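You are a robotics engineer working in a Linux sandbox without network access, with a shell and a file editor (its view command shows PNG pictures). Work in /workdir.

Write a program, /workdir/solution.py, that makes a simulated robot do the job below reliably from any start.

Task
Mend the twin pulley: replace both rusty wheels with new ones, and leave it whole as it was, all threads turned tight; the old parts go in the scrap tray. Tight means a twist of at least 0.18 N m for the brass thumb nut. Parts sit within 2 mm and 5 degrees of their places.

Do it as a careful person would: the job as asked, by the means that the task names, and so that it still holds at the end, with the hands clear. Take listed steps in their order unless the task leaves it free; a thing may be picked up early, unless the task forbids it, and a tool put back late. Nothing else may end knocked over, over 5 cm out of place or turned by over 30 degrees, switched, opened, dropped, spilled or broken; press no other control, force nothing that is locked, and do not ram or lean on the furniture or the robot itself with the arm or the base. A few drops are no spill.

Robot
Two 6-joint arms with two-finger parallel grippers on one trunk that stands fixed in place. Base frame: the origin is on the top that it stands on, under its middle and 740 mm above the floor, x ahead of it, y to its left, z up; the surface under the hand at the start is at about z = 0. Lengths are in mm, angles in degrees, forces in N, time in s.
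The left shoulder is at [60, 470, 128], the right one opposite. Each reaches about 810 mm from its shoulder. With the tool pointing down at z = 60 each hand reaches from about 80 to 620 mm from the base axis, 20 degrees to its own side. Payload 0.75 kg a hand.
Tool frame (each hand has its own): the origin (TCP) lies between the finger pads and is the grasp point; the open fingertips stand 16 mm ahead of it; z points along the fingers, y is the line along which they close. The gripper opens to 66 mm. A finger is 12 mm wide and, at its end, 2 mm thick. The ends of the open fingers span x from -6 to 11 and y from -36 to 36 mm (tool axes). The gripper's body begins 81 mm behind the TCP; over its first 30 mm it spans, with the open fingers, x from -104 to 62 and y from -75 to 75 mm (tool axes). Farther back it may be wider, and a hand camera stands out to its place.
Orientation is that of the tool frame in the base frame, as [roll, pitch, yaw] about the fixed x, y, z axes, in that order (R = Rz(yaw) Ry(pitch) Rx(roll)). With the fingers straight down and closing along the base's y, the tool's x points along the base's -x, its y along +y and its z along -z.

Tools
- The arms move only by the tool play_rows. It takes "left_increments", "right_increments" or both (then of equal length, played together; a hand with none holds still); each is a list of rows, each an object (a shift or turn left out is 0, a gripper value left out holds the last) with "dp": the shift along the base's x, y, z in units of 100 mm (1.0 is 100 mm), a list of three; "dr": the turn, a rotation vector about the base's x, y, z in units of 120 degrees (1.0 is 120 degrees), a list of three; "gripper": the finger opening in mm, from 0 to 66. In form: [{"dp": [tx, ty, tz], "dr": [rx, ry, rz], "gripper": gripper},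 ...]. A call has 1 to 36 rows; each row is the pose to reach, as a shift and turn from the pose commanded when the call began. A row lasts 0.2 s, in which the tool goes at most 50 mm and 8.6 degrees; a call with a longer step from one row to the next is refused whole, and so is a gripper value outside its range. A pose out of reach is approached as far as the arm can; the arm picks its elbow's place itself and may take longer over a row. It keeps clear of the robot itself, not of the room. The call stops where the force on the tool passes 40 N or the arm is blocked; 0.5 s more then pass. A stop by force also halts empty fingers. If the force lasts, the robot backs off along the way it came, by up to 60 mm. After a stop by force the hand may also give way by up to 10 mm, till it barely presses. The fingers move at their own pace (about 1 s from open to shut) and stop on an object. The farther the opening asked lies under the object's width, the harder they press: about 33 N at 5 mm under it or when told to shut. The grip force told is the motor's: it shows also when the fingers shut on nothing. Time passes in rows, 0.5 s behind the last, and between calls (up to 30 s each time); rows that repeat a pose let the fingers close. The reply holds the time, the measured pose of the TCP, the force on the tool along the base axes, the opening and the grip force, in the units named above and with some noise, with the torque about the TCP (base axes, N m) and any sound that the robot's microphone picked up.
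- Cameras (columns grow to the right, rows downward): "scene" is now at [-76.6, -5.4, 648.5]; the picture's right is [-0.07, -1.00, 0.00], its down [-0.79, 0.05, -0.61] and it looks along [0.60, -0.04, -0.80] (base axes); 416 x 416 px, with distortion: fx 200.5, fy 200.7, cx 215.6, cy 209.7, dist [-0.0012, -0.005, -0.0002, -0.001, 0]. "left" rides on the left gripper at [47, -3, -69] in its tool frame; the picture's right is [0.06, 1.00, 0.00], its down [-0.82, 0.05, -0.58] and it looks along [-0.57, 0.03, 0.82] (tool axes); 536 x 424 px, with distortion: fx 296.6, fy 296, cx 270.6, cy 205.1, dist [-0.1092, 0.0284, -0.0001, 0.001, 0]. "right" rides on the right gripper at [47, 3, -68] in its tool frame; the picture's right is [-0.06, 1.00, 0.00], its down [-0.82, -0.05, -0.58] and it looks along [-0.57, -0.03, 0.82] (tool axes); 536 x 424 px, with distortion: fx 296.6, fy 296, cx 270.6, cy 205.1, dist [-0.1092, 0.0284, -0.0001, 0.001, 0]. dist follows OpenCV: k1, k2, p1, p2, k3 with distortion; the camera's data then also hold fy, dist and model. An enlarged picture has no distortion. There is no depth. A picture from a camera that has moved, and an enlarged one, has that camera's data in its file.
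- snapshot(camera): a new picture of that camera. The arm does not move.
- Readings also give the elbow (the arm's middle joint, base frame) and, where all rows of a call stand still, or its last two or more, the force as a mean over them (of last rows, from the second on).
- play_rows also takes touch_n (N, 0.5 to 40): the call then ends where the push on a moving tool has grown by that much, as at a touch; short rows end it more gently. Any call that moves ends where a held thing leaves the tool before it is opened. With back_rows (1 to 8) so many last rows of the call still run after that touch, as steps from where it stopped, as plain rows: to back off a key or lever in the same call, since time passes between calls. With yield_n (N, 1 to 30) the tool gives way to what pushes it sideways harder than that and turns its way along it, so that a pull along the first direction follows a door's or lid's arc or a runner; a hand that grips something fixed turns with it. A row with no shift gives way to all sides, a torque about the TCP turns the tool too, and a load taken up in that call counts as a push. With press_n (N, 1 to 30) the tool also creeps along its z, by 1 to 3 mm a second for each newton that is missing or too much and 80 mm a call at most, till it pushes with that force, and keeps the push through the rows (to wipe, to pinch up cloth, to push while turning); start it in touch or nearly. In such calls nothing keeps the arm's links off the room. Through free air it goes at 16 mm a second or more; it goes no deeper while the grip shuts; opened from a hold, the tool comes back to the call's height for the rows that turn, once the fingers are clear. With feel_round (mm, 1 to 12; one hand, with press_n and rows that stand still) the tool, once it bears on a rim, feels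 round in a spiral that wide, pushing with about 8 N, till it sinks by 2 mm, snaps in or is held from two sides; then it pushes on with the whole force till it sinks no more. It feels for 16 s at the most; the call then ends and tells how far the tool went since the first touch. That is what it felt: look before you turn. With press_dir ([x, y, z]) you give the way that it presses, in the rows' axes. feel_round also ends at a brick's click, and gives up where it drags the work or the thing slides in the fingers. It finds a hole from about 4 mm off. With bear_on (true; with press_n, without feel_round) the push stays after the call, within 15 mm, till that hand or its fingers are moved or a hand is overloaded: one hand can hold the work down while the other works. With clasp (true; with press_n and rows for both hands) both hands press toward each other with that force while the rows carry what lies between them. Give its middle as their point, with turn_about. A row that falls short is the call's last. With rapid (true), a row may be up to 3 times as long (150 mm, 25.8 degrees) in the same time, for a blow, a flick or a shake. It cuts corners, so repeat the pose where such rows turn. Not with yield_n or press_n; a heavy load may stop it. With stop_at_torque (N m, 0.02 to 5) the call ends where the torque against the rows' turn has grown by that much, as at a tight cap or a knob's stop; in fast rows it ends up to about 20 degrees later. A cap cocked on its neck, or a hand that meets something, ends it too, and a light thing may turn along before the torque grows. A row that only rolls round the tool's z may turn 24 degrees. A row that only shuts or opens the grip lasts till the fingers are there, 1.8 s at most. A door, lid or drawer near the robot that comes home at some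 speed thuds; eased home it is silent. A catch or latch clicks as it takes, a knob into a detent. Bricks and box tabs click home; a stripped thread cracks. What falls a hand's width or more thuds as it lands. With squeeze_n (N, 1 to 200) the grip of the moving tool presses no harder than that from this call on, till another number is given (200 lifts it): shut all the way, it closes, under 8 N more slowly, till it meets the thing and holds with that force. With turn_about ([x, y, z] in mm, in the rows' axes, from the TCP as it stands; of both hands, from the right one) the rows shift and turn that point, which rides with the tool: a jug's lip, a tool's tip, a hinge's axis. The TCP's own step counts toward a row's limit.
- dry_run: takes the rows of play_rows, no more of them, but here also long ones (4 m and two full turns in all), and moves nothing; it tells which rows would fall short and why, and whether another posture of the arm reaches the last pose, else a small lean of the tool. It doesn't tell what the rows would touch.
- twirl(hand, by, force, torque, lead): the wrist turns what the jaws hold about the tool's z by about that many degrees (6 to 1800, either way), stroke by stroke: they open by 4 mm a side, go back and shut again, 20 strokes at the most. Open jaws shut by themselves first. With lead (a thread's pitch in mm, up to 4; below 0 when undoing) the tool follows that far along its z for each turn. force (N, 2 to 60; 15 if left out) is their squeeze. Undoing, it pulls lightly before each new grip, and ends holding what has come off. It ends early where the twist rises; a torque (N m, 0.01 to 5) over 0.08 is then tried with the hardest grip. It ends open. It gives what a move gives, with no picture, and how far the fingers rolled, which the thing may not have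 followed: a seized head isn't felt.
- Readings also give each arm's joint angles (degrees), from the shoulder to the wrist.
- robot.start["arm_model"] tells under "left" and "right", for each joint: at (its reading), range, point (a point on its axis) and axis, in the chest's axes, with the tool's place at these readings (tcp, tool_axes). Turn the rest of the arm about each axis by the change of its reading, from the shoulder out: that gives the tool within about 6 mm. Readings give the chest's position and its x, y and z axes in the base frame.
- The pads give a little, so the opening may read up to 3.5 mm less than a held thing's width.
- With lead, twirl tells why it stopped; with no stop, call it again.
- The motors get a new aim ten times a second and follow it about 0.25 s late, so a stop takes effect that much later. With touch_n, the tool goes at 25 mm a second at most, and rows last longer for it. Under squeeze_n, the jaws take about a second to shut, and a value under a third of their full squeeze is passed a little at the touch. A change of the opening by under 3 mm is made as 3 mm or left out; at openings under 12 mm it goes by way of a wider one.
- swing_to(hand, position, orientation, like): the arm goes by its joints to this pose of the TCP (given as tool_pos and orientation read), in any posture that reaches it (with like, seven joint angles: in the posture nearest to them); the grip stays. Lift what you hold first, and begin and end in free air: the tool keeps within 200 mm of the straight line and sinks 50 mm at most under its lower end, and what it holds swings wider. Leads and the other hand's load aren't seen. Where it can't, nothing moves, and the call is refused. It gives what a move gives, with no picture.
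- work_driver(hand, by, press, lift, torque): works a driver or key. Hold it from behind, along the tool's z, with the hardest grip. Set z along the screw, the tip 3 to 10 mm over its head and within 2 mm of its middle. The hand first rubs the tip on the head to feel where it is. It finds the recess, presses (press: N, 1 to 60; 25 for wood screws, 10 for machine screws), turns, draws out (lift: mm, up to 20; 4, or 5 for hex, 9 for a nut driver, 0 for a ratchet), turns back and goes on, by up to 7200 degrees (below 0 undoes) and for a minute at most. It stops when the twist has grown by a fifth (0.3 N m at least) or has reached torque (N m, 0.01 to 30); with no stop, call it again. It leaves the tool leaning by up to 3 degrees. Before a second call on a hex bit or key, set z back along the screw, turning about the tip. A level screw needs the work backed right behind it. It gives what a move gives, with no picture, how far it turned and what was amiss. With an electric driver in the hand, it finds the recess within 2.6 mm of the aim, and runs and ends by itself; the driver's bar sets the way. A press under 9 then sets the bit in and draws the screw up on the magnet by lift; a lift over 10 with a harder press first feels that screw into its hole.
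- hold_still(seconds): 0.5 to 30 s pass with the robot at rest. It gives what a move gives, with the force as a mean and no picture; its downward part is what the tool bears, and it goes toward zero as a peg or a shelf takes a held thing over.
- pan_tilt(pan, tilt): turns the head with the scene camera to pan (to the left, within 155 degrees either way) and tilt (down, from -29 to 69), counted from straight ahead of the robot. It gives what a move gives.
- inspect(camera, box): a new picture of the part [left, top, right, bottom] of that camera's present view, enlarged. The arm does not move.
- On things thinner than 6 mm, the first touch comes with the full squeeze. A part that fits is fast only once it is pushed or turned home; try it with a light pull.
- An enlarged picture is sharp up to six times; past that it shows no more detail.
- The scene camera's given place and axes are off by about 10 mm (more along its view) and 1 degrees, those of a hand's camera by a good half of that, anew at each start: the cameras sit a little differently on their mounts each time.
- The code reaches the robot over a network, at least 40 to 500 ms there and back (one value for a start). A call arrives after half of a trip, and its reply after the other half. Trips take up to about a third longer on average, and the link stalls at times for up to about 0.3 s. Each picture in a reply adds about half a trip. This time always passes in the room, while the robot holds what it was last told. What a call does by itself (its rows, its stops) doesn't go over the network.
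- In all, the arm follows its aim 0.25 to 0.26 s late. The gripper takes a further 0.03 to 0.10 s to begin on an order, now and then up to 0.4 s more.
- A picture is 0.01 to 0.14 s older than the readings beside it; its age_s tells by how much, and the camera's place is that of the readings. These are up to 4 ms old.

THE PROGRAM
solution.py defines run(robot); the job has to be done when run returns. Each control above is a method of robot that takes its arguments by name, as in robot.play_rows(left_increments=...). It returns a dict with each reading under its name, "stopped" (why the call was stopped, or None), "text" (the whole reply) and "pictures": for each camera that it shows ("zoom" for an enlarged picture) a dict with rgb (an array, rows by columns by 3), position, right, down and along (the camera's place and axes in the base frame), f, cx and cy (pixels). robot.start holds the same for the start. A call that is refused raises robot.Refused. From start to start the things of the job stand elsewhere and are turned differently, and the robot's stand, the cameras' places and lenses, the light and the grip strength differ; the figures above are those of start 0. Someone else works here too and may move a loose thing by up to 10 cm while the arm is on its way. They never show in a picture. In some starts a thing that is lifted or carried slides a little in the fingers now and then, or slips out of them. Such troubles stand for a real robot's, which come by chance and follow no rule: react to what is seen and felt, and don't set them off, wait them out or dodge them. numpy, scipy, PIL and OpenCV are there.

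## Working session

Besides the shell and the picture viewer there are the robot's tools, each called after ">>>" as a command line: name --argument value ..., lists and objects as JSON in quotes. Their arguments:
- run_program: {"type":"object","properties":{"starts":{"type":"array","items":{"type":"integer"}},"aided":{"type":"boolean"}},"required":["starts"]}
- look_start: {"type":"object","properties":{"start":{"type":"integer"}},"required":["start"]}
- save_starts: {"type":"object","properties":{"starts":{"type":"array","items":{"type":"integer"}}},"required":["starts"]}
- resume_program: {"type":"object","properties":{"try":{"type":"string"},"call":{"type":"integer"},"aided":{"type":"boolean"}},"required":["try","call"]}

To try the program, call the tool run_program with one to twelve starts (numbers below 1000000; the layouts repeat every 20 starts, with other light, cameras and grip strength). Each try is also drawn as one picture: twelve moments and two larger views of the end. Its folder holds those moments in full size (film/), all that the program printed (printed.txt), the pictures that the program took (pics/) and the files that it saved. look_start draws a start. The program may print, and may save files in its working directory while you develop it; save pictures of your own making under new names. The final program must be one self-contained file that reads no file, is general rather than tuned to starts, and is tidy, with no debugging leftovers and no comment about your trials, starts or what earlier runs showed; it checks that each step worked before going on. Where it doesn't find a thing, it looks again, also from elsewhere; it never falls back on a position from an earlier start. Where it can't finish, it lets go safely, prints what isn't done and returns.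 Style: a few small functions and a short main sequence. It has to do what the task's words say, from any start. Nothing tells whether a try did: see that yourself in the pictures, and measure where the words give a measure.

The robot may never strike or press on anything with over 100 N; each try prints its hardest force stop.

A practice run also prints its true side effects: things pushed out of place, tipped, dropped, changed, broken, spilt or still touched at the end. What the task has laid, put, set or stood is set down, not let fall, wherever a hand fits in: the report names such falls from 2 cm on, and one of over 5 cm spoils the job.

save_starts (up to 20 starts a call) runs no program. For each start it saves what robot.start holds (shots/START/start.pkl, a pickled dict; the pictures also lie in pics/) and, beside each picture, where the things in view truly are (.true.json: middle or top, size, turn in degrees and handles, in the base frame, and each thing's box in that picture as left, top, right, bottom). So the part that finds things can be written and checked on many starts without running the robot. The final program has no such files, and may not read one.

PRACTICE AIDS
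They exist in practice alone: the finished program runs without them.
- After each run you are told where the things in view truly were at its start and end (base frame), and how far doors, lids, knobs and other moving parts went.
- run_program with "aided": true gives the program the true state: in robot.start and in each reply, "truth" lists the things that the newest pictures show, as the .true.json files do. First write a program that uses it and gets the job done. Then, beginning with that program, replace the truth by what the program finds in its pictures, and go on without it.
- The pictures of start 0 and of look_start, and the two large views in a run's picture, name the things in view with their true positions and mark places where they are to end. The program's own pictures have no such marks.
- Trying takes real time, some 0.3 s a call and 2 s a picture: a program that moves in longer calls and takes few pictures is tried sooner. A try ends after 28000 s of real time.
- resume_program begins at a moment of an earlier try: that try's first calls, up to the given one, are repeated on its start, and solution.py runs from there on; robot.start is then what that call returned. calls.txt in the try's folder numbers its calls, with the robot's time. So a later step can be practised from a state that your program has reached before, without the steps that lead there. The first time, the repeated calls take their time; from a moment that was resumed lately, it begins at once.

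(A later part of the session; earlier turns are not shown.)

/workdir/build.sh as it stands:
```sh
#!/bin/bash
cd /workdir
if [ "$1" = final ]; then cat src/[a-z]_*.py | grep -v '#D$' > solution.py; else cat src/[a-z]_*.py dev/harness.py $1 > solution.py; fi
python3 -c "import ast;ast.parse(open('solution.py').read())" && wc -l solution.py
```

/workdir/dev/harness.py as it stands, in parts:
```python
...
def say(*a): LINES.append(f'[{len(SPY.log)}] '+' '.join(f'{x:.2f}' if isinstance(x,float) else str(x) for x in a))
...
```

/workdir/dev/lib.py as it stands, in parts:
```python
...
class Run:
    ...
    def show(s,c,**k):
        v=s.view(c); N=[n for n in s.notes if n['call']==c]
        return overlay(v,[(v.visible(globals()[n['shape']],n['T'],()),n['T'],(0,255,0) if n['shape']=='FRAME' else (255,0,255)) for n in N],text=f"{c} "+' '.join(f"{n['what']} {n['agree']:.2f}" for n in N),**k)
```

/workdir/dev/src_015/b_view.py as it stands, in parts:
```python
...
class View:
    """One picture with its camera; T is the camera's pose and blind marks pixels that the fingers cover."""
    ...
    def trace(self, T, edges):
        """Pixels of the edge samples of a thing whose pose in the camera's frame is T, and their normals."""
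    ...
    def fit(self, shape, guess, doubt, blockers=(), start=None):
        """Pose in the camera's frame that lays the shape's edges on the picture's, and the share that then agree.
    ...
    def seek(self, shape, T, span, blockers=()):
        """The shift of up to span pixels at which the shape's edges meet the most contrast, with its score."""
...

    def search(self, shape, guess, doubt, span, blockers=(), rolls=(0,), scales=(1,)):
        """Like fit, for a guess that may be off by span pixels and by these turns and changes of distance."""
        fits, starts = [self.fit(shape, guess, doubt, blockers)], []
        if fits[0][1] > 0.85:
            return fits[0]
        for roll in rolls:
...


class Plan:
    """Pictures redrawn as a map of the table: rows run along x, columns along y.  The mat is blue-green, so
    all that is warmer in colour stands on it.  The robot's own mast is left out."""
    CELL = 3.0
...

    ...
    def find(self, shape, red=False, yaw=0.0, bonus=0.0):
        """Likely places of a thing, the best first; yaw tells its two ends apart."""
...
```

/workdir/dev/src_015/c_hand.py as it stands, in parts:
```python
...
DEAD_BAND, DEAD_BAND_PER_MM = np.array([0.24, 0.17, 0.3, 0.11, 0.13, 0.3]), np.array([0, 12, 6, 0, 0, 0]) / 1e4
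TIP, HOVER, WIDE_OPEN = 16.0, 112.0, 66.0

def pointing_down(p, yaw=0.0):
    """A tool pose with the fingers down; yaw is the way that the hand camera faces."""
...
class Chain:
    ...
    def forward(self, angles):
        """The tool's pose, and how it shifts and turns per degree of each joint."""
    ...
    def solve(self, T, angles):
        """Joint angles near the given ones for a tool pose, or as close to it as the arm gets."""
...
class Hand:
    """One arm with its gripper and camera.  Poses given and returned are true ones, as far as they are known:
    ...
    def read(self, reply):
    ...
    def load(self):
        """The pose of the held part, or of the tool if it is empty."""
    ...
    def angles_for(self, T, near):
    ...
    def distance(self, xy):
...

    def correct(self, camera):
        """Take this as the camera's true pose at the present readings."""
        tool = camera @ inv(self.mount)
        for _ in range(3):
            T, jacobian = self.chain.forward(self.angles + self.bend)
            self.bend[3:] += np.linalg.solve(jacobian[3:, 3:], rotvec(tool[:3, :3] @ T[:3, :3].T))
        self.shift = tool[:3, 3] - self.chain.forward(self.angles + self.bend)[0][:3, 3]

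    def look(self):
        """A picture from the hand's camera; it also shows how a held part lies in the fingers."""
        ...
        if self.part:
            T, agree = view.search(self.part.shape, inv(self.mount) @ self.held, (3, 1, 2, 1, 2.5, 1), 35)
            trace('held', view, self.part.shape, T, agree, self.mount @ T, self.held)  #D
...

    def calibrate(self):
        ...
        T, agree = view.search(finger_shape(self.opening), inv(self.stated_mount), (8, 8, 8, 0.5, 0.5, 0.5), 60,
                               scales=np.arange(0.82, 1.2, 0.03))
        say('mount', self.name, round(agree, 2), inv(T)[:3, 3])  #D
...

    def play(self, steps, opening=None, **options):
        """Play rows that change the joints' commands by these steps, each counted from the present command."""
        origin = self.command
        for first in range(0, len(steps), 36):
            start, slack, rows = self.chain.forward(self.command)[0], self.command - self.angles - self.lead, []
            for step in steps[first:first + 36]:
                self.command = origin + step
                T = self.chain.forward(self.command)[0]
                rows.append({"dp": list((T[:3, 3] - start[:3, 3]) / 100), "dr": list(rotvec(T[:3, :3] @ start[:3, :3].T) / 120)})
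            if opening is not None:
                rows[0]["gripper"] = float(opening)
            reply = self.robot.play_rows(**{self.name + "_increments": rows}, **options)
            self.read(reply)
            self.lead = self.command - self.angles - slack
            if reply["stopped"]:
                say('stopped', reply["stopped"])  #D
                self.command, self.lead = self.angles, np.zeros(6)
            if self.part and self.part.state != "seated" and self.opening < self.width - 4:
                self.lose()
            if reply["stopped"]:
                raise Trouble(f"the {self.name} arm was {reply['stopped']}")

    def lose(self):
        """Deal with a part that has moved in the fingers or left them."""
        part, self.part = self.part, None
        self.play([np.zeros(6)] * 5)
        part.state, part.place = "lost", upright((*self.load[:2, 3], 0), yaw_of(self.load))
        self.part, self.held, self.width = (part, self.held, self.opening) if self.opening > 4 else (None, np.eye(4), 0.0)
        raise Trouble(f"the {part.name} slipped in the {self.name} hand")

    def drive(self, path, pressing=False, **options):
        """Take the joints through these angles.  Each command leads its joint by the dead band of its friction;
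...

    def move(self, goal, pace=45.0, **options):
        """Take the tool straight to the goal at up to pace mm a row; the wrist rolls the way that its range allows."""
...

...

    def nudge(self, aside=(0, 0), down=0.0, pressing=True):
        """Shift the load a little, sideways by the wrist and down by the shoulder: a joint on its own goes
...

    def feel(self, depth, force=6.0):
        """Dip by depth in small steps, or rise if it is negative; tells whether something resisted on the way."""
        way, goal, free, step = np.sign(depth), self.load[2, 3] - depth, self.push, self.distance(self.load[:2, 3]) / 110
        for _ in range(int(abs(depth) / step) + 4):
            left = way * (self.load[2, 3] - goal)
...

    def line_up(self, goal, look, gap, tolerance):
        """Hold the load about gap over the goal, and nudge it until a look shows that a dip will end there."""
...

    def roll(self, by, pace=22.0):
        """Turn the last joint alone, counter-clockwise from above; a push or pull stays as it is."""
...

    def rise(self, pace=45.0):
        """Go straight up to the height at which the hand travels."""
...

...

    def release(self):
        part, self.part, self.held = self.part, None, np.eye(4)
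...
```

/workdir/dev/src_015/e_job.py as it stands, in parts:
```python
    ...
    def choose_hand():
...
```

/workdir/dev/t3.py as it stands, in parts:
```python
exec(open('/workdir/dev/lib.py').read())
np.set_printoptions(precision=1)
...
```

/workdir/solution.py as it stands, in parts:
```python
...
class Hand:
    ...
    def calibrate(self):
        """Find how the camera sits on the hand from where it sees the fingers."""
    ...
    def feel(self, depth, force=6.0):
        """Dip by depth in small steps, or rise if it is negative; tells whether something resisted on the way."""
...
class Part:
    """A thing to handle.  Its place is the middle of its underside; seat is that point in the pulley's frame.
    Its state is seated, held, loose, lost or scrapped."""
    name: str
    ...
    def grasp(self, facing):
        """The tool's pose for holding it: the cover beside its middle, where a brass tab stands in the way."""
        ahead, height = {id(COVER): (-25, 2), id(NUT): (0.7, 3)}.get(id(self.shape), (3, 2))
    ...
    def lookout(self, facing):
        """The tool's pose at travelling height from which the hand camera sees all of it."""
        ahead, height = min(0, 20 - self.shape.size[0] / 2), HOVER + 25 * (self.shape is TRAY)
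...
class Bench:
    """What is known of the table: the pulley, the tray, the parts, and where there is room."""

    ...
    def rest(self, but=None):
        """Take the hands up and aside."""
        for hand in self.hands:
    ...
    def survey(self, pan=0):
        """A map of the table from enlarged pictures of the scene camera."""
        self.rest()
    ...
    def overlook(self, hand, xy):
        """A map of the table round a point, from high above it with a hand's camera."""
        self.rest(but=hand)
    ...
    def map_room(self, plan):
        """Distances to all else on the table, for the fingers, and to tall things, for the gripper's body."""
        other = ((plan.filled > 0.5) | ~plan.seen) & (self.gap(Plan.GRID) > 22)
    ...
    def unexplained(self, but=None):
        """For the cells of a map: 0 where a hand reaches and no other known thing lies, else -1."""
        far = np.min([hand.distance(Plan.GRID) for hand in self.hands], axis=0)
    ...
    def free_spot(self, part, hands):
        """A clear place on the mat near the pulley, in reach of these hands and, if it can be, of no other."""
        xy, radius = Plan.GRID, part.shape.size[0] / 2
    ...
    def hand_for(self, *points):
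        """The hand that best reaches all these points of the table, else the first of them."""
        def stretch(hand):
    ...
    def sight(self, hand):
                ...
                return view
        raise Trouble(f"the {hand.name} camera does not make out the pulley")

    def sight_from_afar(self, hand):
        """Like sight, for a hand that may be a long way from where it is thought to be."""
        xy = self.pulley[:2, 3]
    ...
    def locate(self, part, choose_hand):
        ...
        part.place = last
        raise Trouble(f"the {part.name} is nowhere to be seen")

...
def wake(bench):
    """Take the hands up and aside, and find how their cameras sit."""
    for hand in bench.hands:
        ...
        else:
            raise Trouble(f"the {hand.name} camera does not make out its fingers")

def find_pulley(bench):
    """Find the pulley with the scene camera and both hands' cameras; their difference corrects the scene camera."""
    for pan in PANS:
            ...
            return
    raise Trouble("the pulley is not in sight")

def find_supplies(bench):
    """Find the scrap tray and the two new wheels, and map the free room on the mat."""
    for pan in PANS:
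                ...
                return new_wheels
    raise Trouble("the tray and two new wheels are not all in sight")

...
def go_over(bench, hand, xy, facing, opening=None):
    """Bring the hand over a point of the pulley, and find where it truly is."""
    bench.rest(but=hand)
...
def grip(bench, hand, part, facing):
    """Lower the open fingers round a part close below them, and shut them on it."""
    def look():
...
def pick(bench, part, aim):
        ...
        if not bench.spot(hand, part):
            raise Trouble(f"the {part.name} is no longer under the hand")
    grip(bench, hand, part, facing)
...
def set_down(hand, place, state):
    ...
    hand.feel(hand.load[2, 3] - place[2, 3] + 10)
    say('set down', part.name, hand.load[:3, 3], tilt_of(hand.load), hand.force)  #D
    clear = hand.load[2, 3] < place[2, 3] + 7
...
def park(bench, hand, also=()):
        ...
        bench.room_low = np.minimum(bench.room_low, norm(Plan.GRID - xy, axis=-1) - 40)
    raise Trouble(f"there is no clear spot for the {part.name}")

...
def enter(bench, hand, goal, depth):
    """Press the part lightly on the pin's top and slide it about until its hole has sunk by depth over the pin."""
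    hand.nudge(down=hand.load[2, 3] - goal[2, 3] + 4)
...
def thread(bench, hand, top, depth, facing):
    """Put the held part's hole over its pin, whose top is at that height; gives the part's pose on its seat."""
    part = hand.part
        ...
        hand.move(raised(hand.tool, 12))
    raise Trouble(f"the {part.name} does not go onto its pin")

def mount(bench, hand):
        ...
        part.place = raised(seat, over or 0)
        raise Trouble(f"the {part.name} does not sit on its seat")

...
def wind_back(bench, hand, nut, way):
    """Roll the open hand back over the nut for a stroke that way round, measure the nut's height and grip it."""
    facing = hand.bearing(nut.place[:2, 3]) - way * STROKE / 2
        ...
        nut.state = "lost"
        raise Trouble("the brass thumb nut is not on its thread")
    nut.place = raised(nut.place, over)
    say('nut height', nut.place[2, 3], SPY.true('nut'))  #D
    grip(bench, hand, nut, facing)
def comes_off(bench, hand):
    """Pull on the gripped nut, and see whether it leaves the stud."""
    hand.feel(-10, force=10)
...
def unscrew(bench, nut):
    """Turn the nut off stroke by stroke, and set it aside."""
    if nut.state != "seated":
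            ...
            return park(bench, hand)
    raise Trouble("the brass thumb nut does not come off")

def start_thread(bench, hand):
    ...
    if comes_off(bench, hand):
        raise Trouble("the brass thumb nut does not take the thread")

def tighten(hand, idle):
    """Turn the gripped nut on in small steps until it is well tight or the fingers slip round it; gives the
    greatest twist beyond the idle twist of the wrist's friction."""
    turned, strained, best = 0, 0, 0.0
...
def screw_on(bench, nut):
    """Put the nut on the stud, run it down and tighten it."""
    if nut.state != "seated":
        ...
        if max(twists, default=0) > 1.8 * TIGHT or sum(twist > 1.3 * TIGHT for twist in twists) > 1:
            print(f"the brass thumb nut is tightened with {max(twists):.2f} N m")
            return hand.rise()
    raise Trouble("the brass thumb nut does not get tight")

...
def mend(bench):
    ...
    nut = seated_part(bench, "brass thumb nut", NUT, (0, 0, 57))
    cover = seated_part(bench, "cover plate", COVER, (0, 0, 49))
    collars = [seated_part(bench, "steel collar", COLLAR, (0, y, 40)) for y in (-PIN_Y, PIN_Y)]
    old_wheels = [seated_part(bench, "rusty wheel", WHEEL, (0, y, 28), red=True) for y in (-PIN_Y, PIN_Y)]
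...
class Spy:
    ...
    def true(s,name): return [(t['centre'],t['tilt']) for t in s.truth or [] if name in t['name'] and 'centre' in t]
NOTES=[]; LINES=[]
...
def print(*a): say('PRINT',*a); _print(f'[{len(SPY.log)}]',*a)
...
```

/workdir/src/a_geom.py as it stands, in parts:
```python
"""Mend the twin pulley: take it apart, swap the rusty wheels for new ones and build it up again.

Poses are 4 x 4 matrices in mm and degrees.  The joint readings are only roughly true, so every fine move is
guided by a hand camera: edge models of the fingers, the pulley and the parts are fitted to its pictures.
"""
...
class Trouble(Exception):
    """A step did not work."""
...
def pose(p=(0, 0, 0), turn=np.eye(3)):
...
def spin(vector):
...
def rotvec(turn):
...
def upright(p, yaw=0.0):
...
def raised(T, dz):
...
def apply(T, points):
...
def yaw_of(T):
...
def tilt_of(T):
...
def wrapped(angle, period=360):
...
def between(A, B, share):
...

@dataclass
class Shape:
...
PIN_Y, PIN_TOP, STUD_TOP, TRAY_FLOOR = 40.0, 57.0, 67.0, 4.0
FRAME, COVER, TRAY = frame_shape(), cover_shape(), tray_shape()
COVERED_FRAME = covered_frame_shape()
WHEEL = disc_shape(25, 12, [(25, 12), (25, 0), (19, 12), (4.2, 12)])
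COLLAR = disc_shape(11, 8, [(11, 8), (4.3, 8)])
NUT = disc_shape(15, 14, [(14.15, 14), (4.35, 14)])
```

```bash
cd /workdir && python3 - <<'E'
def sub(f,a,b):
    s=open(f).read(); assert s.count(a)==1,(f,a,s.count(a)); open(f,'w').write(s.replace(a,b))
def cut(f,a,b,new):
    s=open(f).read(); i=s.index(a); j=s.index(b,i) if b else len(s); open(f,'w').write(s[:i]+new+s[j:])
f='src/b_view.py'
cut(f,'    def search(self','\n\nclass Plan','''    def search(self, shape, guess, doubt, span, blockers=(), turns=((0, 0, 0),), scales=(1,), tries=3):
        """Fits, the best first, for a guess that may be off by span pixels, by these turns and by these scales."""
        fits, starts = [self.fit(shape, guess, doubt, blockers)], []
        for turn in turns if fits[0][1] < 0.85 else ():
            for scale in scales:
                T = pose((scale - 1) * guess[:3, 3]) @ guess @ pose(turn=spin(turn))
                shift, score = self.seek(shape, T, span, blockers)
                depth = np.median(apply(T, shape.edges[:, :3])[:, 2])
                starts.append((score, pose((*(shift * depth / self.f), 0)) @ T))
        fits += [self.fit(shape, guess, doubt, blockers, T) for _, T in sorted(starts, key=lambda s: -s[0])[:tries]]
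        return sorted(fits, key=lambda fit: -fit[1])
''')
f='src/c_hand.py'
sub(f,"(3, 1, 2, 1, 2.5, 1), 35)","(3, 1, 2, 1, 2.5, 1), 35)[0]")
sub(f,"scales=np.arange(0.82, 1.2, 0.03))","scales=np.arange(0.82, 1.2, 0.03))[0]")
cut(f,'    def correct(self','    def look(self','''    def correct(self, camera):
        """Take this as the camera's true pose at the present readings."""
        tool = camera @ inv(self.mount)
        for _ in range(3):
            T, jacobian = self.chain.forward(self.angles + self.bend)
            self.bend[3:] += np.linalg.solve(jacobian[3:, 3:], rotvec(tool[:3, :3] @ T[:3, :3].T))
        self.shift = tool[:3, 3] - self.chain.forward(self.angles + self.bend)[0][:3, 3]

''')
cut(f,'    def play(self','    def drive(self','''    def play(self, steps, opening=None, **options):
        """Play rows that change the joints' commands by these steps, each counted from the present command."""
        commands = self.command + np.array(steps)
        for first in range(0, len(steps), 36):
            start, slack, came_from = self.chain.forward(self.command)[0], self.command - self.angles - self.lead, self.load
            poses = [self.chain.forward(command)[0] for command in commands[first:first + 36]]
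            rows = [{"dp": list((T - start)[:3, 3] / 100), "dr": list(rotvec(T[:3, :3] @ start[:3, :3].T) / 120)} for T in poses]
            if opening is not None:
                rows[0]["gripper"] = float(opening)
            reply = self.robot.play_rows(**{self.name + "_increments": rows}, **options)
            self.read(reply)
            self.command = commands[first + len(rows) - 1]
            self.lead = self.command - self.angles - slack
            if reply["stopped"] or "out of reach" in reply["text"]:
                say('stopped', reply["stopped"], [v for k, v in reply.items() if 'reach' in k])  #D
                self.command, self.lead = self.angles, np.zeros(6)
            if self.part and self.part.state != "seated" and self.opening < self.width - 4:
                self.lose(came_from)
            if reply["stopped"] or norm((self.chain.forward(self.angles)[0] - poses[-1])[:3, 3]) > 40:
                raise Trouble(f"the {self.name} arm was {reply['stopped'] or 'unable to get there'}")

    def lose(self, came_from):
        """Deal with a part that has turned in the fingers or left them, a little way back from where they stopped."""
        part, self.part = self.part, None
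        self.play([np.zeros(6)] * 5)
        way = (came_from - self.load)[:2, 3]
        part.state, part.place = "lost", upright((*(self.load[:2, 3] + way * 40 / max(40, norm(way))), 0), yaw_of(self.load))
        self.part, self.held, self.width = (part, self.held, self.opening) if self.opening > 4 else (None, np.eye(4), 0.0)
        raise Trouble(f"the {part.name} slipped in the {self.name} hand")

''')
cut(f,'    def move(self','    def nudge(self','''    def move(self, goal, pace=None, **options):
        """Take the tool to the goal, clear of the mast, at up to pace mm a row; the wrist rolls the way that it can."""
        start, way, shares = self.tool, [self.angles], np.linspace(0, 1, 13)
        for share in shares[1:]:
            T = between(start, goal, share)
            T[:2, 3] *= max(1, min(norm(start[:2, 3]), norm(goal[:2, 3]), MAST_ROOM) / norm(T[:2, 3]))
            way.append(self.angles_for(T, way[-1]))
        way = np.array(way)
        way[:, 5] = np.linspace(way[0, 5], wrapped(way[-1, 5]), len(way))
        turn = abs(way[-1] - way[0])[[0, 5]].sum() + tilt_of(inv(start) @ goal)
        count = int(1.5 * max(norm((goal - start)[:3, 3]) / (pace or (24 if self.part else 45)), turn / 20)) + 2
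        time = np.arange(1, count + 1) / count
        path = np.array([np.interp(time * time * (3 - 2 * time), shares, joint) for joint in way.T]).T
        self.drive(path, rapid=True, **options)

    def carry(self, goal, pace=None):
        self.move(goal @ inv(self.held), pace)

''')
sub(f,"TIP, HOVER, WIDE_OPEN = 16.0, 112.0, 66.0","TIP, HOVER, WIDE_OPEN, MAST_ROOM = 16.0, 112.0, 66.0, 170.0")
sub(f,"""        way, goal, free, step = np.sign(depth), self.load[2, 3] - depth, self.push, self.distance(self.load[:2, 3]) / 110
""","""        way, goal, free = np.sign(depth), self.load[2, 3] - depth, np.clip(self.push, -3, 3)
        step = self.distance(self.load[:2, 3]) / 110
""")
cut(f,'    def line_up(self','    def roll(self','''    def line_up(self, aim, look, gap, tolerance):
        """Hold the load about gap over the pose that aim gives, and nudge it until a look shows that a dip will end there."""
        self.carry(self.above(aim(), gap + 2), pace=12)
        for _ in range(8):
            look()
            height = (self.load - aim())[2, 3]
            goal = self.above(aim(), height)
            miss, askew = (goal - self.load)[:2, 3], norm(rotvec((inv(goal) @ self.load)[:3, :3]))
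            say('line', miss, height, askew)  #D
            if not gap - 2.5 < height < gap + 9 or askew > 2 or norm(miss) > 6:
                self.carry(self.above(aim(), gap + 2))
            elif norm(miss) > tolerance:
                self.nudge(miss, max(0, height - gap - 1), pressing=False)
            else:
                break

''')
cut(f,'    def rise(self','    def release(self','''    def rise(self, pace=None):
        """Go straight up to the height at which the hand travels."""
        if self.tool[2, 3] < HOVER - 8:
            self.move(raised(self.tool, HOVER - self.tool[2, 3]), pace)

    def take(self, part, facing):
        """Shut the fingers on a part that lies between them."""
        self.play([np.zeros(6)], opening=0)
        say('take', part.name, self.opening, (inv(self.tool) @ part.place)[:3, 3], self.force)  #D
        if not -5 < self.opening - part.shape.size[1] < 2.5:
            self.play([np.zeros(6)], opening=part.opening)
            raise Trouble(f"the {self.name} hand missed the {part.name}")
        self.part, self.width, self.held = part, self.opening, inv(self.tool) @ part.squared(facing)
        self.held[1, 3] = 0

''')
E
cat > src/d_bench.py <<'E'


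# ---------------------------------------------------------------- the bench and what lies on it

REACH, NEAREST, PANS = 565.0, 125.0, (0, -20, 20)
BODY = [(x, side * y, 0) for x, y in ((-104, 30), (-70, 50), (-35, 75), (35, 75), (62, 30)) for side in (-1, 1)]


@dataclass(eq=False)
class Part:
    """A thing to handle.  Its place is the middle of its underside; seat is that point in the pulley's frame.
    Its state is seated, held, loose, lost (it fell and may lean on something) or scrapped."""
    name: str
    shape: Shape
    place: np.ndarray
    state: str
    seat: tuple = None
    red: bool = False

    @property
    def opening(self):
        return min(WIDE_OPEN, self.shape.size[1] + 17)

    def squared(self, facing):
        """Its pose once fingers that face this way have shut on it."""
        middle = np.array([0, 0, self.shape.size[2] / 2])
        T = upright(apply(self.place, middle), facing)
        ahead, _, up = self.place[:3, 2] @ T[:3, :3]
        return T @ pose(turn=spin([0, np.degrees(np.arctan2(ahead, up)), 0])) @ pose(-middle)

    def grasp(self, facing):
        """The tool's pose for holding it: the cover beside its middle, where a brass tab stands in the way."""
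        ahead, height = {COVER: (-25, 2), NUT: (0.7, 3)}.get(self.shape, (3, 2))
        return pointing_down(apply(self.squared(facing), (ahead, 0, height)) + (0, 0, TIP), facing)

    def lookout(self, facing):
        """The tool's pose at travelling height from which the hand camera sees all of it."""
        ahead, height = min(0, 20 - self.shape.size[0] / 2), HOVER + 25 * (self.shape is TRAY or self.state == "lost")
        return upright((*self.place[:2, 3], 0), facing) @ pointing_down((ahead, 0, height))

    def doubts(self):
        """How far from its place a look may find it: the doubt, span, turns, scales and tries of a search."""
        yaws, turn = ((0,), 0.1) if self.shape.round else (range(-15, 16, 5), 15)
        if self.state != "lost":
            return (25, 25, 5, 1, 1, turn), 70, [(0, 0, yaw) for yaw in yaws], (0.95, 1, 1.05), 3
        leans = [(0, 0)] + [(by * np.cos(way), by * np.sin(way)) for by in (15, 32) for way in np.arange(6) * np.pi / 3]
        turns = [(*lean, 2.5 * yaw) for lean in leans for yaw in yaws]
        return (60, 60, 30, 15, 15, 3 * turn), 100, turns, (1.02, 0.94, 0.86, 0.79), 16


class Bench:
    """What is known of the table: the pulley, the tray, the parts, and where there is room."""

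    def __init__(self, robot):
        self.robot, self.parts = robot, []
        self.hands = [Hand(robot, "left"), Hand(robot, "right")]
        self.pulley = self.tray = self.room_low = self.room_high = None
        self.scene_error, self.free_half = np.eye(4), -1

    def rest(self, but=None):
        """Take the hands up and aside."""
        for hand in self.hands:
            home = pointing_down((280, hand.side * 430, 270))
            if hand is not but and norm(hand.tool[:3, 3] - home[:3, 3]) > 50:
                hand.rise()
                hand.move(home)

    def travel(self, hand, goal, opening):
        """Take one hand to a pose over the table, with the other out of its way."""
        self.rest(but=hand)
        hand.rise()
        hand.move(goal, opening=None if hand.part else opening)

    def survey(self, pan=0):
        """A map of the table from enlarged pictures of the scene camera."""
        self.rest()
        self.robot.pan_tilt(pan=pan, tilt=58)
        size = np.tile(self.robot.start["pictures"]["scene"]["rgb"].shape[1::-1], 2)
        boxes = [np.array([u, v, u + 0.34, v + 0.31]) * size for u in (0, 0.33, 0.66) for v in (0.33, 0.63)]
        views = [View(self.robot.inspect(camera="scene", box=[int(n) for n in box])["pictures"]["zoom"]) for box in boxes]
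        for view in views:
            view.T = inv(self.scene_error) @ view.T
        return Plan(views)

    def overlook(self, hand, xy):
        """A map of the table round a point, from high above it with a hand's camera."""
        shoulder, out = (*(hand.shoulder + hand.shift[:2]), 0), np.clip(hand.distance(xy) - 50, 220, 450)
        self.travel(hand, upright(shoulder, hand.bearing(xy)) @ pointing_down((out, 0, 270)), WIDE_OPEN)
        return Plan([hand.look()])

    def map_room(self, plan):
        """Distances to all else on the table, for the fingers, and to tall things, for the gripper's body."""
        other = ((plan.filled > 0.5) | ~plan.seen) & (self.gap(Plan.GRID) > 22)
        other = cv2.morphologyEx(other.astype(np.uint8), cv2.MORPH_OPEN, np.ones((3, 3), np.uint8))
        tall = cv2.distanceTransform(other, cv2.DIST_L2, 5) * Plan.CELL > 30
        for xy, radius in [((0, 0), 35)] + [(hand.shoulder, 70) for hand in self.hands]:
            tall |= norm(Plan.GRID - xy, axis=-1) < radius
        self.room_low, self.room_high = (cv2.distanceTransform(np.uint8(mask == 0), cv2.DIST_L2, 5) * Plan.CELL for mask in (other, tall))

    def gap(self, xy, but=None, level=0.0):
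        """How far these points lie from what the pulley, the tray and the parts have above that level."""
        things = [part for part in (self.tray, *self.parts) if part and part is not but and part.state not in ("held", "lost")]
        return np.min([FRAME.gap(self.pulley, xy, level)] + [part.shape.gap(part.place, xy, level) for part in things], axis=0)

    def unexplained(self, but=None):
        """For the cells of a map: 0 where a hand reaches and no other known thing lies, else -1."""
        far = np.min([hand.distance(Plan.GRID) for hand in self.hands], axis=0)
        return -1.0 * ((self.gap(Plan.GRID, but) < 5) | (far < NEAREST) | (far > REACH + 25))

    def facing(self, hand, part):
        """The way for the hand to face at a part that leaves it the most room, its wrist unrolled and its fingers level."""
        bearing = hand.bearing(part.place[:2, 3])
        tips = [(x, side * (part.opening / 2 + out), 0) for x in (-8, 12) for out in (1, 10, 20) for side in (-1, 1)]

        def cells(xy):
            return tuple(np.clip((xy - Plan.GRID[0, 0]) / Plan.CELL, 0, np.array(Plan.GRID.shape[:2]) - 1).astype(int).T)

        def merit(yaw):
            grasp = part.grasp(yaw)
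            fingers, body = (apply(grasp, points)[:, :2] for points in (tips, BODY))
            room = np.minimum(self.room_low[cells(fingers)], self.gap(fingers, part, grasp[2, 3] - TIP)).clip(-20, 15)
            above, roll = self.room_high[cells(body)].clip(0, 25), abs(wrapped(yaw - bearing))
            slant = abs(part.place[:3, 2] @ grasp[:3, 1])
            return room.min() + room.mean() + above.min() + above.mean() - roll / 30 - max(0, roll - 140) - 60 * slant

        if part.state == "seated":
            return yaw_of(self.pulley) + min((-90, 90), key=lambda yaw: abs(wrapped(yaw_of(self.pulley) + yaw - bearing)))
        return max(np.arange(0, 360, 10) if part.shape.round else yaw_of(part.place) + np.array([0, 180]), key=merit)

    def free_spot(self, part, hands):
        """A clear place on the mat near the pulley, in reach of these hands and, if it can be, of no other."""
        xy, radius = Plan.GRID, part.shape.size[0] / 2
        merit = (np.minimum(self.room_low, self.gap(xy, but=part)) - radius).clip(None, 42) + 0.4 * self.room_high.clip(0, 100 + radius)
        merit -= 0.03 * norm(xy - self.pulley[:2, 3], axis=-1) + (30 - xy[..., 0]).clip(0)
        for hand in self.hands:
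            far = hand.distance(xy)
            if hand in hands:
                merit -= 3 * (far - REACH + 12).clip(0) + 0.03 * (far - 470).clip(0) + (230 - far).clip(0)
            else:
                merit -= 0.15 * (REACH + 60 - far).clip(0, 80)
        return xy[np.unravel_index(merit.argmax(), merit.shape)]

    def hand_for(self, *points):
        """The hand that best reaches all these points of the table, else the first of them."""
        def stretch(hand):
            far = [hand.distance(xy) for xy in points]
            return max(far) if NEAREST < min(far) and max(far) < REACH else 1000 + far[0]
        return min(self.hands, key=stretch)

    def blockers(self, hand, view, *but):
        """The parts that may hide edges from a hand's camera, as shapes with their poses in its frame."""
        seated = [(part.shape, inv(view.T) @ part.place) for part in self.parts
                  if part.state == "seated" and part not in (*but, hand.part)]
        return seated + ([(hand.part.shape, inv(hand.mount) @ hand.held)] if hand.part else [])

    def sight(self, hand, doubted=None):
        """Find where the hand truly is from how its camera sees the pulley, with its cover if that is surely in place."""
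        covers = [part for part in self.parts if part.shape is COVER and part.state == "seated"
                  and part not in (doubted, hand.part) and part.place[2, 3] < part.seat[2] + 1]
        shape, doubt = COVERED_FRAME if covers else FRAME, (8, 8, 8, 2.5, 2.5, 2.5)
        for _ in range(2):
            view = hand.look()
            blockers, turns = self.blockers(hand, view, *covers), [(0, 0, yaw) for yaw in (-4, 0, 4)]
            T, agree = view.search(shape, inv(view.T) @ self.pulley, doubt, 80, blockers, turns, (0.94, 1, 1.06))[0]
            if agree < 0.85:
                T, agree = view.fit(shape, T, doubt, blockers)
            trace('frame', view, shape, T, agree, self.pulley @ inv(T), view.T)  #D
            if agree > 0.55:
                hand.correct(self.pulley @ inv(T))
                view.T = hand.tool @ hand.mount
                return view
        raise Trouble(f"the {hand.name} camera does not make out the pulley")

    def sight_from_afar(self, hand):
        """Like sight, for a hand that may be a long way from where it is thought to be."""
        xy = self.pulley[:2, 3]
        near = -1.0 * (norm(Plan.GRID - xy, axis=-1) > 120)
        for seen in self.overlook(hand, xy).find(FRAME, yaw=yaw_of(self.pulley), bonus=near)[:1]:
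            hand.shift[:2] += xy - seen[:2, 3]
            say('afar', xy - seen[:2, 3], yaw_of(seen))  #D
        self.sight(hand)

    def spot(self, hand, part):
        """Look for a part that is off its seat at about its place; if it is there, learn just how it lies."""
        view = hand.look()
        doubt, span, turns, scales, tries = part.doubts()
        blockers = self.blockers(hand, view) + [(FRAME, inv(view.T) @ self.pulley)]
        twins = [other for other in self.parts if other.shape is part.shape and other is not part and other.state not in ("held", "lost")]
        for T, agree in view.search(part.shape, inv(view.T) @ part.place, doubt, span, blockers, turns, scales, tries):
            seen = view.T @ T
            trace('spot ' + part.name, view, part.shape, T, agree, seen, part.place)  #D
            if agree < 0.55:
                break
            if -14 < seen[2, 3] < part.place[2, 3] + 3 * doubt[2] and tilt_of(seen) < 4 + 4 * doubt[3] \
                    and all(norm((other.place - seen)[:3, 3]) > part.shape.size[2] for other in twins):
                part.place = seen
                if part.state != "lost" or tilt_of(seen) < 5:
                    part.state, part.place = "loose", upright(seen[:3, 3], yaw_of(seen))
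                return True
        return False

    def whereabouts(self, part, hand):
        """Places where a part may be: where it was, then what a hand's camera and the scene camera show."""
        last = part.place
        yield last
        for make_plan in (lambda: self.overlook(hand, last[:2, 3]), self.survey, lambda: self.survey(pan=-20)):
            bonus = self.unexplained(but=part) - norm(Plan.GRID - last[:2, 3], axis=-1).clip(0, 300) / 2000
            yield from make_plan().find(part.shape, part.red, yaw_of(last), bonus)[:2]
        for y in (-70, 0, 70) if part.state == "lost" else ():
            yield upright(apply(self.pulley, (0, y, 0)), yaw_of(last))

    def locate(self, part, choose_hand):
        """Bring a hand over a part that is off its seat, wherever it now lies; gives that hand."""
        last = part.place
        for part.place in self.whereabouts(part, choose_hand()):
            hand = choose_hand()
            if NEAREST < hand.distance(part.place[:2, 3]) < REACH + 25:
                self.travel(hand, part.lookout(self.facing(hand, part)), part.opening)
                if self.spot(hand, part):
                    return hand
        part.place = last
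        raise Trouble(f"the {part.name} is nowhere to be seen")
E
sed -i 's/^@dataclass$/@dataclass(eq=False)/' src/a_geom.py; grep -n dataclass src/*.py
```

```text
src/a_geom.py:6:from dataclasses import dataclass
src/a_geom.py:86:@dataclass(eq=False)
src/d_bench.py:9:@dataclass(eq=False)
```

```bash
cd /workdir && python3 - <<'E'
def sub(f,a,b):
    s=open(f).read(); assert s.count(a)==1,(f,a,s.count(a)); open(f,'w').write(s.replace(a,b))
def cut(f,a,b,new):
    s=open(f).read(); i=s.index(a); j=s.index(b,i) if b else len(s); open(f,'w').write(s[:i]+new+s[j:])
f='src/d_bench.py'
sub(f,'''    shape: Shape
    place: np.ndarray
    state: str
    seat: tuple = None
    red: bool = False
''','''    shape: Shape
    seat: tuple = None
    red: bool = False
    place: np.ndarray = None
    state: str = "loose"
''')
sub(f,"(1.02, 0.94, 0.86, 0.79), 16","(1, 0.91, 0.82, 0.74), 16")
sub(f,"        bearing = hand.bearing(part.place[:2, 3])\n","        bearing, level = hand.bearing(part.place[:2, 3]), (part.place[2, 3] + 5) * (part.place[2, 3] > 10)\n")
sub(f,"self.gap(fingers, part, grasp[2, 3] - TIP)","self.gap(fingers, part, level)")
cut(f,'    def spot(self','    def whereabouts','''    def plausible(self, part, seen):
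        """Whether the part can lie there: not in the air or the table, and not where its twin is."""
        highest, steepest = (75, 70) if part.state == "lost" else (part.place[2, 3] + 16, 8)
        offs = [(seen - twin.place)[:3, 3] for twin in self.parts
                if twin.shape is part.shape and twin is not part and twin.state not in ("held", "lost")]
        return -16 < seen[2, 3] < highest and tilt_of(seen) < steepest and all(
            norm(off[:2]) > part.shape.size[0] / 2 or off[2] > part.shape.size[2] + 6 for off in offs)

    def spot(self, hand, part):
        """Look for a part that is off its seat at about its place; if it is there, learn just how it lies."""
        view = hand.look()
        doubt, span, turns, scales, tries = part.doubts()
        blockers = self.blockers(hand, view) + [(FRAME, inv(view.T) @ self.pulley)]
        fits = view.search(part.shape, inv(view.T) @ part.place, doubt, span, blockers, turns, scales, tries)
        NOTES.append(dict(call=len(SPY.log), what='setup', shape='FRAME', T=inv(view.T) @ self.pulley, agree=0, view=view.T, blind=np.packbits(view.blind), guess=part.place, state=part.state, name=part.name, parts=[(p.name, p.state, p.place) for p in self.parts]))  #D
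        fits = [(view.T @ T, agree) for T, agree in fits if agree > 0.55 and self.plausible(part, view.T @ T)]
        if not fits: say('  ~ spot', part.name, 'nothing')  #D
        if fits:
            seen, agree = max(fits, key=lambda fit: fit[1] - tilt_of(fit[0]) / 300)
            trace('spot ' + part.name, view, part.shape, inv(view.T) @ seen, agree, seen, part.place)  #D
            if part.state == "lost": say('   seen', seen[:3, 3], tilt_of(seen), SPY.true(part.name[-6:]))  #D
            flat = part.state != "lost" or tilt_of(seen) < 5
            part.state, part.place = ("loose", upright(seen[:3, 3], yaw_of(seen))) if flat else ("lost", seen)
        return bool(fits)

''')
sub(f,'''    def travel(self, hand, goal, opening):''','''    def seat(self, part, yaw=90):
        return self.pulley @ upright(part.seat, yaw)

    def travel(self, hand, goal, opening=None):''')
E
cat > src/e_job.py <<'E'


# ---------------------------------------------------------------- getting one's bearings

def check_cameras(bench):
    """Take the hands up and aside, and find how their cameras sit."""
    for hand in bench.hands:
        hand.move(raised(hand.tool, max(0, 270 - hand.tool[2, 3])), opening=WIDE_OPEN)
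    bench.rest()
    for hand in bench.hands:
        if not hand.calibrate():
            hand.roll(35)
            raise Trouble(f"the {hand.name} camera does not make out its fingers")


def find_pulley(bench, *parts):
    """Find the pulley with the scene camera and both hands' cameras; their difference corrects the scene camera."""
    for pan in PANS:
        for bench.pulley in bench.survey(pan).find(FRAME)[:1]:
            for hand in bench.hands:
                bench.sight_from_afar(hand)
            bench.scene_error = pose((*np.mean([hand.shift[:2] for hand in bench.hands], axis=0), 0))
            bench.pulley, bench.parts = inv(bench.scene_error) @ bench.pulley, list(parts)
            for hand in bench.hands:
                hand.shift -= bench.scene_error[:3, 3]
            for part in parts:
                part.state, part.place = "seated", bench.seat(part)
            say('pulley', bench.pulley[:2, 3], yaw_of(bench.pulley), bench.scene_error[:2, 3], [(h.shift, h.bend[3:]) for h in bench.hands])  #D
            return
    raise Trouble("the pulley is not in sight")


def find_tray_and_spares(bench, *wheels):
    """Find the scrap tray and the two new wheels, and map the free room on the mat."""
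    for pan in PANS:
        plan, bench.tray = bench.survey(pan), None
        for place in plan.find(TRAY, red=True, yaw=90)[:1]:
            bench.tray = Part("scrap tray", TRAY, red=True, place=place)
            places = plan.find(WHEEL, bonus=bench.unexplained())
            say('survey', place[:2, 3], [w[:2, 3] for w in places])  #D
            if len(places) >= 2:
                for wheel, place in zip(wheels, sorted(places[:2], key=lambda T: T[1, 3])):
                    wheel.place = place
                bench.parts += wheels
                return bench.map_room(plan)
    raise Trouble("the tray and two new wheels are not all in sight")


def go_over(bench, hand, xy, facing, opening=None):
    """Bring the hand over a point of the pulley, and find where it truly is."""
    bench.travel(hand, pointing_down((*xy, HOVER), facing), opening)
    try:
        bench.sight(hand)
    except Trouble:
        bench.sight_from_afar(hand)
        raise


def measure(bench, hand, part):
    """Measure the height at which a part sits on its pin."""
    view = bench.sight(hand, doubted=part)
    blockers = bench.blockers(hand, view, part) + [(FRAME, inv(view.T) @ bench.pulley)]
    T, agree = view.search(part.shape, inv(view.T) @ part.place, (0.1, 0.1, 6, 1, 1, 1), 30, blockers)[0]
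    trace('measure ' + part.name, view, part.shape, T, agree, view.T @ T, part.place)  #D
    off = (view.T @ T - part.place)[:3, 3]
    if agree < 0.45 or norm(off[:2]) > 2:
        part.state, part.place = "lost", raised(part.place, -part.place[2, 3])
        raise Trouble(f"the {part.name} is not on its pin")
    part.place = raised(part.place, off[2])


# ---------------------------------------------------------------- handling

def grip(bench, hand, part, facing):
    """Lower the open fingers round a part close below them, and shut them on it."""
    def look():
        if part.state == "seated":
            bench.sight(hand)
        elif part.shape is NUT:
            bench.spot(hand, part)

    hand.line_up(lambda: part.grasp(facing), look, 6, 1.2 if part.shape is NUT else 1.8)
    hand.feel((hand.tool - part.grasp(facing))[2, 3])
    hand.take(part, facing)


def pick(bench, part, aim):
    """Take a part off its pin or from where it lies, with a hand that also reaches the point aim if one does."""
    def choose_hand():
        return bench.hand_for(part.place[:2, 3], aim)

    hand = choose_hand() if part.state == "seated" else bench.locate(part, choose_hand)
    facing = bench.facing(hand, part)
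    if part.state == "seated":
        go_over(bench, hand, part.grasp(facing)[:2, 3], facing, part.opening)
    else:
        hand.move(pointing_down((*part.grasp(facing)[:2, 3], HOVER), facing))
        hand.move(raised(part.grasp(facing), 26), pace=25)
        if not bench.spot(hand, part):
            part.state = "lost"
            raise Trouble(f"the {part.name} is no longer under the hand")
    grip(bench, hand, part, facing)
    part.state = "held"
    hand.rise(9 if part.place[2, 3] > 10 else None)
    return hand


def set_down(hand, place, state, leeway=9.0):
    """Set the held part down on a level surface; tells whether it touched within leeway of that."""
    part = hand.part
    hand.carry(raised(place, HOVER - TIP - place[2, 3]))
    hand.look()
    touch = raised(place, max(0, TIP - hand.held[2, 3]))
    hand.carry(hand.above(touch, 22))
    hand.carry(hand.above(touch, 9), pace=8)
    hand.feel((hand.load - touch)[2, 3] + 12)
    say('set down', part.name, hand.load[:3, 3], touch[2, 3], tilt_of(hand.load), hand.force)  #D
    clear = (hand.load - touch)[2, 3] < leeway + 25 * (part.state == "lost")
    if clear:
        part.state, part.place = state, upright((*hand.load[:2, 3], place[2, 3]), yaw_of(hand.load))
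        hand.release()
    hand.rise()
    return clear


def park(bench, hand, *other_hands):
    """Set the held part down on a free spot of the mat, in reach of the other hands as well."""
    part = hand.part
    for _ in range(3):
        xy = bench.free_spot(part, [hand, *other_hands])
        part.place = upright((*xy, 0), yaw_of(hand.load))
        if set_down(hand, upright((*xy, 0), bench.facing(hand, part)), "loose"):
            return
        bench.room_low = np.minimum(bench.room_low, norm(Plan.GRID - xy, axis=-1) - 40)
    raise Trouble(f"there is no clear spot for the {part.name}")


def fetch(bench, part, aim):
    """Get a part squarely into a hand that reaches the point aim, by way of the mat if need be; gives that hand."""
    for _ in range(3):
        hand = pick(bench, part, aim)
        if hand.distance(aim) < REACH + 5 and tilt_of(hand.held) < 7:
            return hand
        park(bench, hand, bench.hand_for(aim))
    raise Trouble(f"no hand can bring the {part.name} to its place")


def enter(bench, hand, goal, depth):
    """Press the part lightly on the pin's top and slide it about until its hole has sunk by depth over the pin."""
    hand.nudge(down=(hand.load - goal)[2, 3] + 4)
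    for attempt in range(9):
        bench.sight(hand)
        off = (hand.load - goal)[:3, 3]
        say('enter', off, hand.force)  #D
        if off[2] < -depth:
            return True
        aside = 0.25 * max(0, attempt - 1) * np.array([np.cos(2.4 * attempt), np.sin(2.4 * attempt)])
        hand.nudge(aside - off[:2], down=1.5 * (attempt < 6 and hand.push < 5))
    return False


def thread(bench, hand, top, depth, facing):
    """Put the held part's hole over its pin, whose top is at that height; gives the part's pose on its seat."""
    part = hand.part
    goal = upright((*bench.seat(part)[:2, 3], top), facing)
    go_over(bench, hand, (goal @ inv(hand.held))[:2, 3], facing)
    for _ in range(3):
        hand.line_up(lambda: goal, lambda: bench.sight(hand), 4, 1.0)
        if enter(bench, hand, goal, depth):
            return raised(goal, part.seat[2] - top)
        hand.move(raised(hand.tool, 12))
    raise Trouble(f"the {part.name} does not go onto its pin")


# ---------------------------------------------------------------- the steps for wheels, collars and cover

def set_aside(bench, part):
    """Lay a part on the mat, unless it already lies there."""
    if part.state != "loose" or part.place[2, 3] > 7 or FRAME.gap(bench.pulley, part.place[:2, 3]) < 20 + part.shape.size[0] / 2:
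        park(bench, pick(bench, part, part.place[:2, 3]))


def scrap(bench, wheel):
    """Lay an old wheel in the free half of the tray."""
    if wheel.state != "scrapped":
        hand = fetch(bench, wheel, bench.tray.place[:2, 3])
        bench.locate(bench.tray, lambda: hand)
        xy = apply(bench.tray.place, (40 * bench.free_half, 0, 0))[:2]
        if not set_down(hand, upright((*xy, TRAY_FLOOR), bench.facing(hand, bench.tray)), "scrapped", leeway=18):
            raise Trouble(f"the {wheel.name} does not reach the tray's floor")
        bench.free_half *= -1


def put_on(bench, part):
    """Slide a part down its pin, let go, and see that it sits on its seat."""
    hand = fetch(bench, part, bench.seat(part)[:2, 3])
    facing = bench.facing(hand, Part(part.name, part.shape, place=bench.seat(part), state="seated"))
    seat = thread(bench, hand, STUD_TOP if part.shape is COVER else PIN_TOP, 2.0, facing)
    for wiggle in (0, 1.5, -1.5, 0):
        hand.carry(raised(seat, 1) @ upright((0, 0, 0), wiggle), pace=5)
        hand.feel((hand.load - seat)[2, 3] + 1)
        bench.sight(hand)
        say('slid', (inv(seat) @ hand.load)[:3, 3], tilt_of(hand.load), hand.force)  #D
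        if (hand.load - seat)[2, 3] < 3:
            break
    part.state, part.place = "seated", seat
    hand.release()
    hand.move(raised(hand.tool, 30))
    measure(bench, hand, part)
    if (part.place - seat)[2, 3] > 1.7:
        raise Trouble(f"the {part.name} does not sit on its seat")
    part.place = seat


# ---------------------------------------------------------------- the steps for the nut

STROKE, THREAD_END, TIGHT = 320.0, 64.5, 0.18


def wind_back(bench, hand, nut, way):
    """Roll the open hand back over the nut for a stroke that way round, measure the nut's height and grip it."""
    facing = hand.bearing(nut.place[:2, 3]) - way * STROKE / 2
    hand.nudge(down=min(0, (hand.tool - nut.grasp(facing))[2, 3] - 7), pressing=False)
    hand.move(hand.above(nut.grasp(facing), 8), opening=nut.opening)
    measure(bench, hand, nut)
    say('nut height', nut.place[2, 3], SPY.true('nut'))  #D
    grip(bench, hand, nut, facing)


def comes_off(bench, hand):
    """Pull on the gripped nut, and see whether it leaves the stud."""
    hand.feel(-10, force=10)
    bench.sight(hand)
    say('pulled', hand.load[2, 3], hand.force)  #D
    if hand.load[2, 3] > THREAD_END + 2 and hand.opening > hand.width - 4:
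        hand.part.state = "held"
        hand.rise()
        return True
    hand.part.state = "seated"
    hand.release()
    return False


def unscrew(bench, nut):
    """Turn the nut off stroke by stroke, and set it aside."""
    if nut.state != "seated":
        return set_aside(bench, nut)
    hand = bench.hand_for(nut.place[:2, 3])
    go_over(bench, hand, nut.place[:2, 3], yaw_of(bench.pulley), nut.opening)
    for _ in range(14):
        wind_back(bench, hand, nut, 1)
        hand.roll(STROKE)
        if nut.place[2, 3] < THREAD_END - 3.5:
            hand.release()
        elif comes_off(bench, hand):
            return park(bench, hand)
    raise Trouble("the brass thumb nut does not come off")


def start_thread(bench, nut):
    """Set the nut on the stud, give it a first stroke and make sure that the thread has taken it."""
    xy = bench.pulley[:2, 3]
    hand = fetch(bench, nut, xy)
    thread(bench, hand, STUD_TOP, 1.2, hand.bearing(xy) + STROKE / 2)
    say('held', hand.held[:3, 3], tilt_of(hand.held), tilt_of(hand.tool))  #D
    hand.feel(3, force=4)
    hand.roll(-STROKE, pace=12)
    nut.place = upright((*xy, THREAD_END - 1))
    if comes_off(bench, hand):
        raise Trouble("the brass thumb nut does not take the thread")


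def tighten(hand, idle):
    """Turn the gripped nut on in small steps until it is well tight or the fingers slip round it; gives the
    greatest twist beyond the idle twist of the wrist's friction."""
    turned, strained, best = 0, 0, 0.0
    while turned < STROKE and strained < 15 and best < 1.8 * TIGHT:
        step = 3 if hand.twist - idle > 0.08 or best > 0.15 else 12
        hand.roll(-step, pace=6)
        turned, best = turned + step, max(best, hand.twist - idle)
        strained += best > 0.15
        say('twist', turned, hand.twist - idle, hand.opening, [t['yaw'] for t in SPY.truth or [] if 'nut' in t['name']])  #D
    return best


def screw_on(bench, nut):
    """Put the nut on the stud, run it down and tighten it."""
    if nut.state != "seated":
        start_thread(bench, nut)
    hand, idle, twists = bench.hand_for(nut.place[:2, 3]), [], []
    go_over(bench, hand, nut.place[:2, 3], yaw_of(bench.pulley), nut.opening)
    for _ in range(14):
        wind_back(bench, hand, nut, -1)
        if nut.place[2, 3] > nut.seat[2] + 2:
            hand.roll(-STROKE)
            idle.append(hand.twist)
        else:
            twists.append(tighten(hand, np.median(idle or 0.08)))
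        hand.release()
        if max(twists, default=0) > 1.8 * TIGHT or sum(twist > 1.3 * TIGHT for twist in twists) > 1:
            return print(f"the brass thumb nut is tightened with {max(twists):.2f} N m")
    raise Trouble("the brass thumb nut does not get tight")


# ---------------------------------------------------------------- trouble, and the job

def find_fallen(bench, part):
    """Find a part that was lost; it may have fallen into the tray or onto its own pin."""
    bench.locate(part, lambda: bench.hand_for(part.place[:2, 3]))
    off, (along, across, height) = (part.place - bench.seat(part))[:3, 3], apply(inv(bench.tray.place), part.place[:3, 3])
    if part.red and abs(along) < 65 and abs(across) < 40 and height < 18:
        part.state, bench.free_half = "scrapped", -np.sign(along)
    elif norm(off[:2]) < 5 and off[2] > -6 and tilt_of(part.place) < 10:
        part.state, part.place = "seated", raised(bench.seat(part), max(0, off[2]))


def empty(bench, hand):
    """Put down what the hand holds, and take it up."""
    if hand.part and hand.part.state == "seated":
        hand.release()
    hand.rise(9)
    if hand.part:
        park(bench, hand)


def persist(bench, step, *parts):
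    """Do a step; after trouble, empty the hands, find what fell and try again.  Tells whether it got done."""
    for attempt in range(7):
        try:
            for hand in bench.hands if attempt else ():
                empty(bench, hand)
            for part in bench.parts:
                if part.state == "lost":
                    find_fallen(bench, part)
            step(bench, *parts)
            return True
        except (Trouble, bench.robot.Refused) as trouble:
            print(trouble)
            if 'nowhere' in str(trouble) and attempt > 1: break  #D
    return False


def withdraw(bench):
    """Leave the hands empty and clear; a part that cannot be put away is lowered until it rests, and let go."""
    for hand in bench.hands:
        with suppress(Trouble, bench.robot.Refused):
            empty(bench, hand)
        with suppress(Trouble, bench.robot.Refused):
            if hand.part:
                hand.feel(hand.load[2, 3] + 10)
                hand.release()
    with suppress(Trouble, bench.robot.Refused):
        bench.rest()


def run(robot):
    bench = Bench(robot)
    nut, cover = Part("brass thumb nut", NUT, (0, 0, 57)), Part("cover plate", COVER, (0, 0, 49))
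    collars = [Part("steel collar", COLLAR, (0, y, 40)) for y in (-PIN_Y, PIN_Y)]
    old_wheels = [Part("rusty wheel", WHEEL, (0, y, 28), red=True) for y in (-PIN_Y, PIN_Y)]
    new_wheels = [Part("new wheel", WHEEL, (0, y, 28)) for y in (-PIN_Y, PIN_Y)]

    steps = [(check_cameras,), (find_pulley, nut, cover, *collars, *old_wheels), (find_tray_and_spares, *new_wheels)]
    steps += [(unscrew, nut)] + [(set_aside, part) for part in (cover, *collars)] + [(scrap, wheel) for wheel in old_wheels]
    steps += [(put_on, part) for part in (*new_wheels, *collars, cover)] + [(screw_on, nut)]
    while steps and persist(bench, *steps[0]):
        steps.pop(0)
    withdraw(bench)
    for step, *parts in steps:
        print("not done:", step.__name__.replace("_", " "), ", ".join(part.name for part in parts))
E
sed -i 's/^from dataclasses import dataclass/from contextlib import suppress\nfrom dataclasses import dataclass/' src/a_geom.py
cat > dev/x_drop.py <<'E'

# artificial drops, to practise the recovery
_drive=Hand.drive; _rng=None
def drive(self,path,pressing=False,**options):
    global _rng
    if _rng is None: _rng=np.random.default_rng(int(abs(self.robot.start['pictures']['scene']['position'][0])*1000+abs(self.robot.start['pictures']['scene']['position'][1])*77))
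    a,b=self.chain.forward(path[0])[0],self.chain.forward(path[-1])[0]
    if self.part and self.part.state=='held' and len(path)>=8 and norm((a-b)[:2,3])>80 and getattr(self.part,'drops',0)<2 and _rng.random()<DROP:
        self.part.drops=getattr(self.part,'drops',0)+1
        SPY.drop=(int(_rng.integers(1,min(len(path),36)-2)),self.opening)
    _drive(self,path,pressing,**options)
Hand.drive=drive; DROP=0.4
_get=Spy.__getattr__
def _ga(s,name):
    if name=='drop': return None
    call=_get(s,name)
    if name!='play_rows' or not s.drop: return call
    def dropping(**k):
        (n,w),s.drop=s.drop,None
        key=[a for a in k if 'increments' in a][0]; rows=[dict(r) for r in k[key][:n+3]]
        rows[n]['gripper']=min(66,w+14); rows+=[dict(rows[-1],gripper=min(66,w+14))]*1+[dict(rows[-1],gripper=0)]; k[key]=rows[:36]
        r=dict(call(**k)); r['stopped']='DROPPED on purpose'; return r
    return dropping
Spy.__getattr__=_ga
E
python3 - <<'E'
s=open('/workdir/dev/lib.py').read()
s=s.replace("N=[n for n in s.notes if n['call']==c]","N=[n for n in s.notes if n['call']==c and (n['what']!='setup' or k.pop('setup',0))]")
s=s.replace("if n['shape']=='FRAME'","if 'FRAME' in n['shape']")
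open('/workdir/dev/lib.py','w').write(s)
E
./build.sh; python3 -m pyflakes solution.py 2>/dev/null | head
```

```text
1217 solution.py
```

```bash
cd /workdir && python3 - <<'E'
f='src/d_bench.py'; s=open(f).read()
a='''        part.place = last
        raise Trouble(f"the {part.name} is nowhere'''
assert a in s
open(f,'w').write(s.replace(a,'''        part.place, part.state = last, "loose" if part is self.tray else "lost"
        raise Trouble(f"the {part.name} is nowhere'''))
E
./build.sh
```

```text
1217 solution.py
```

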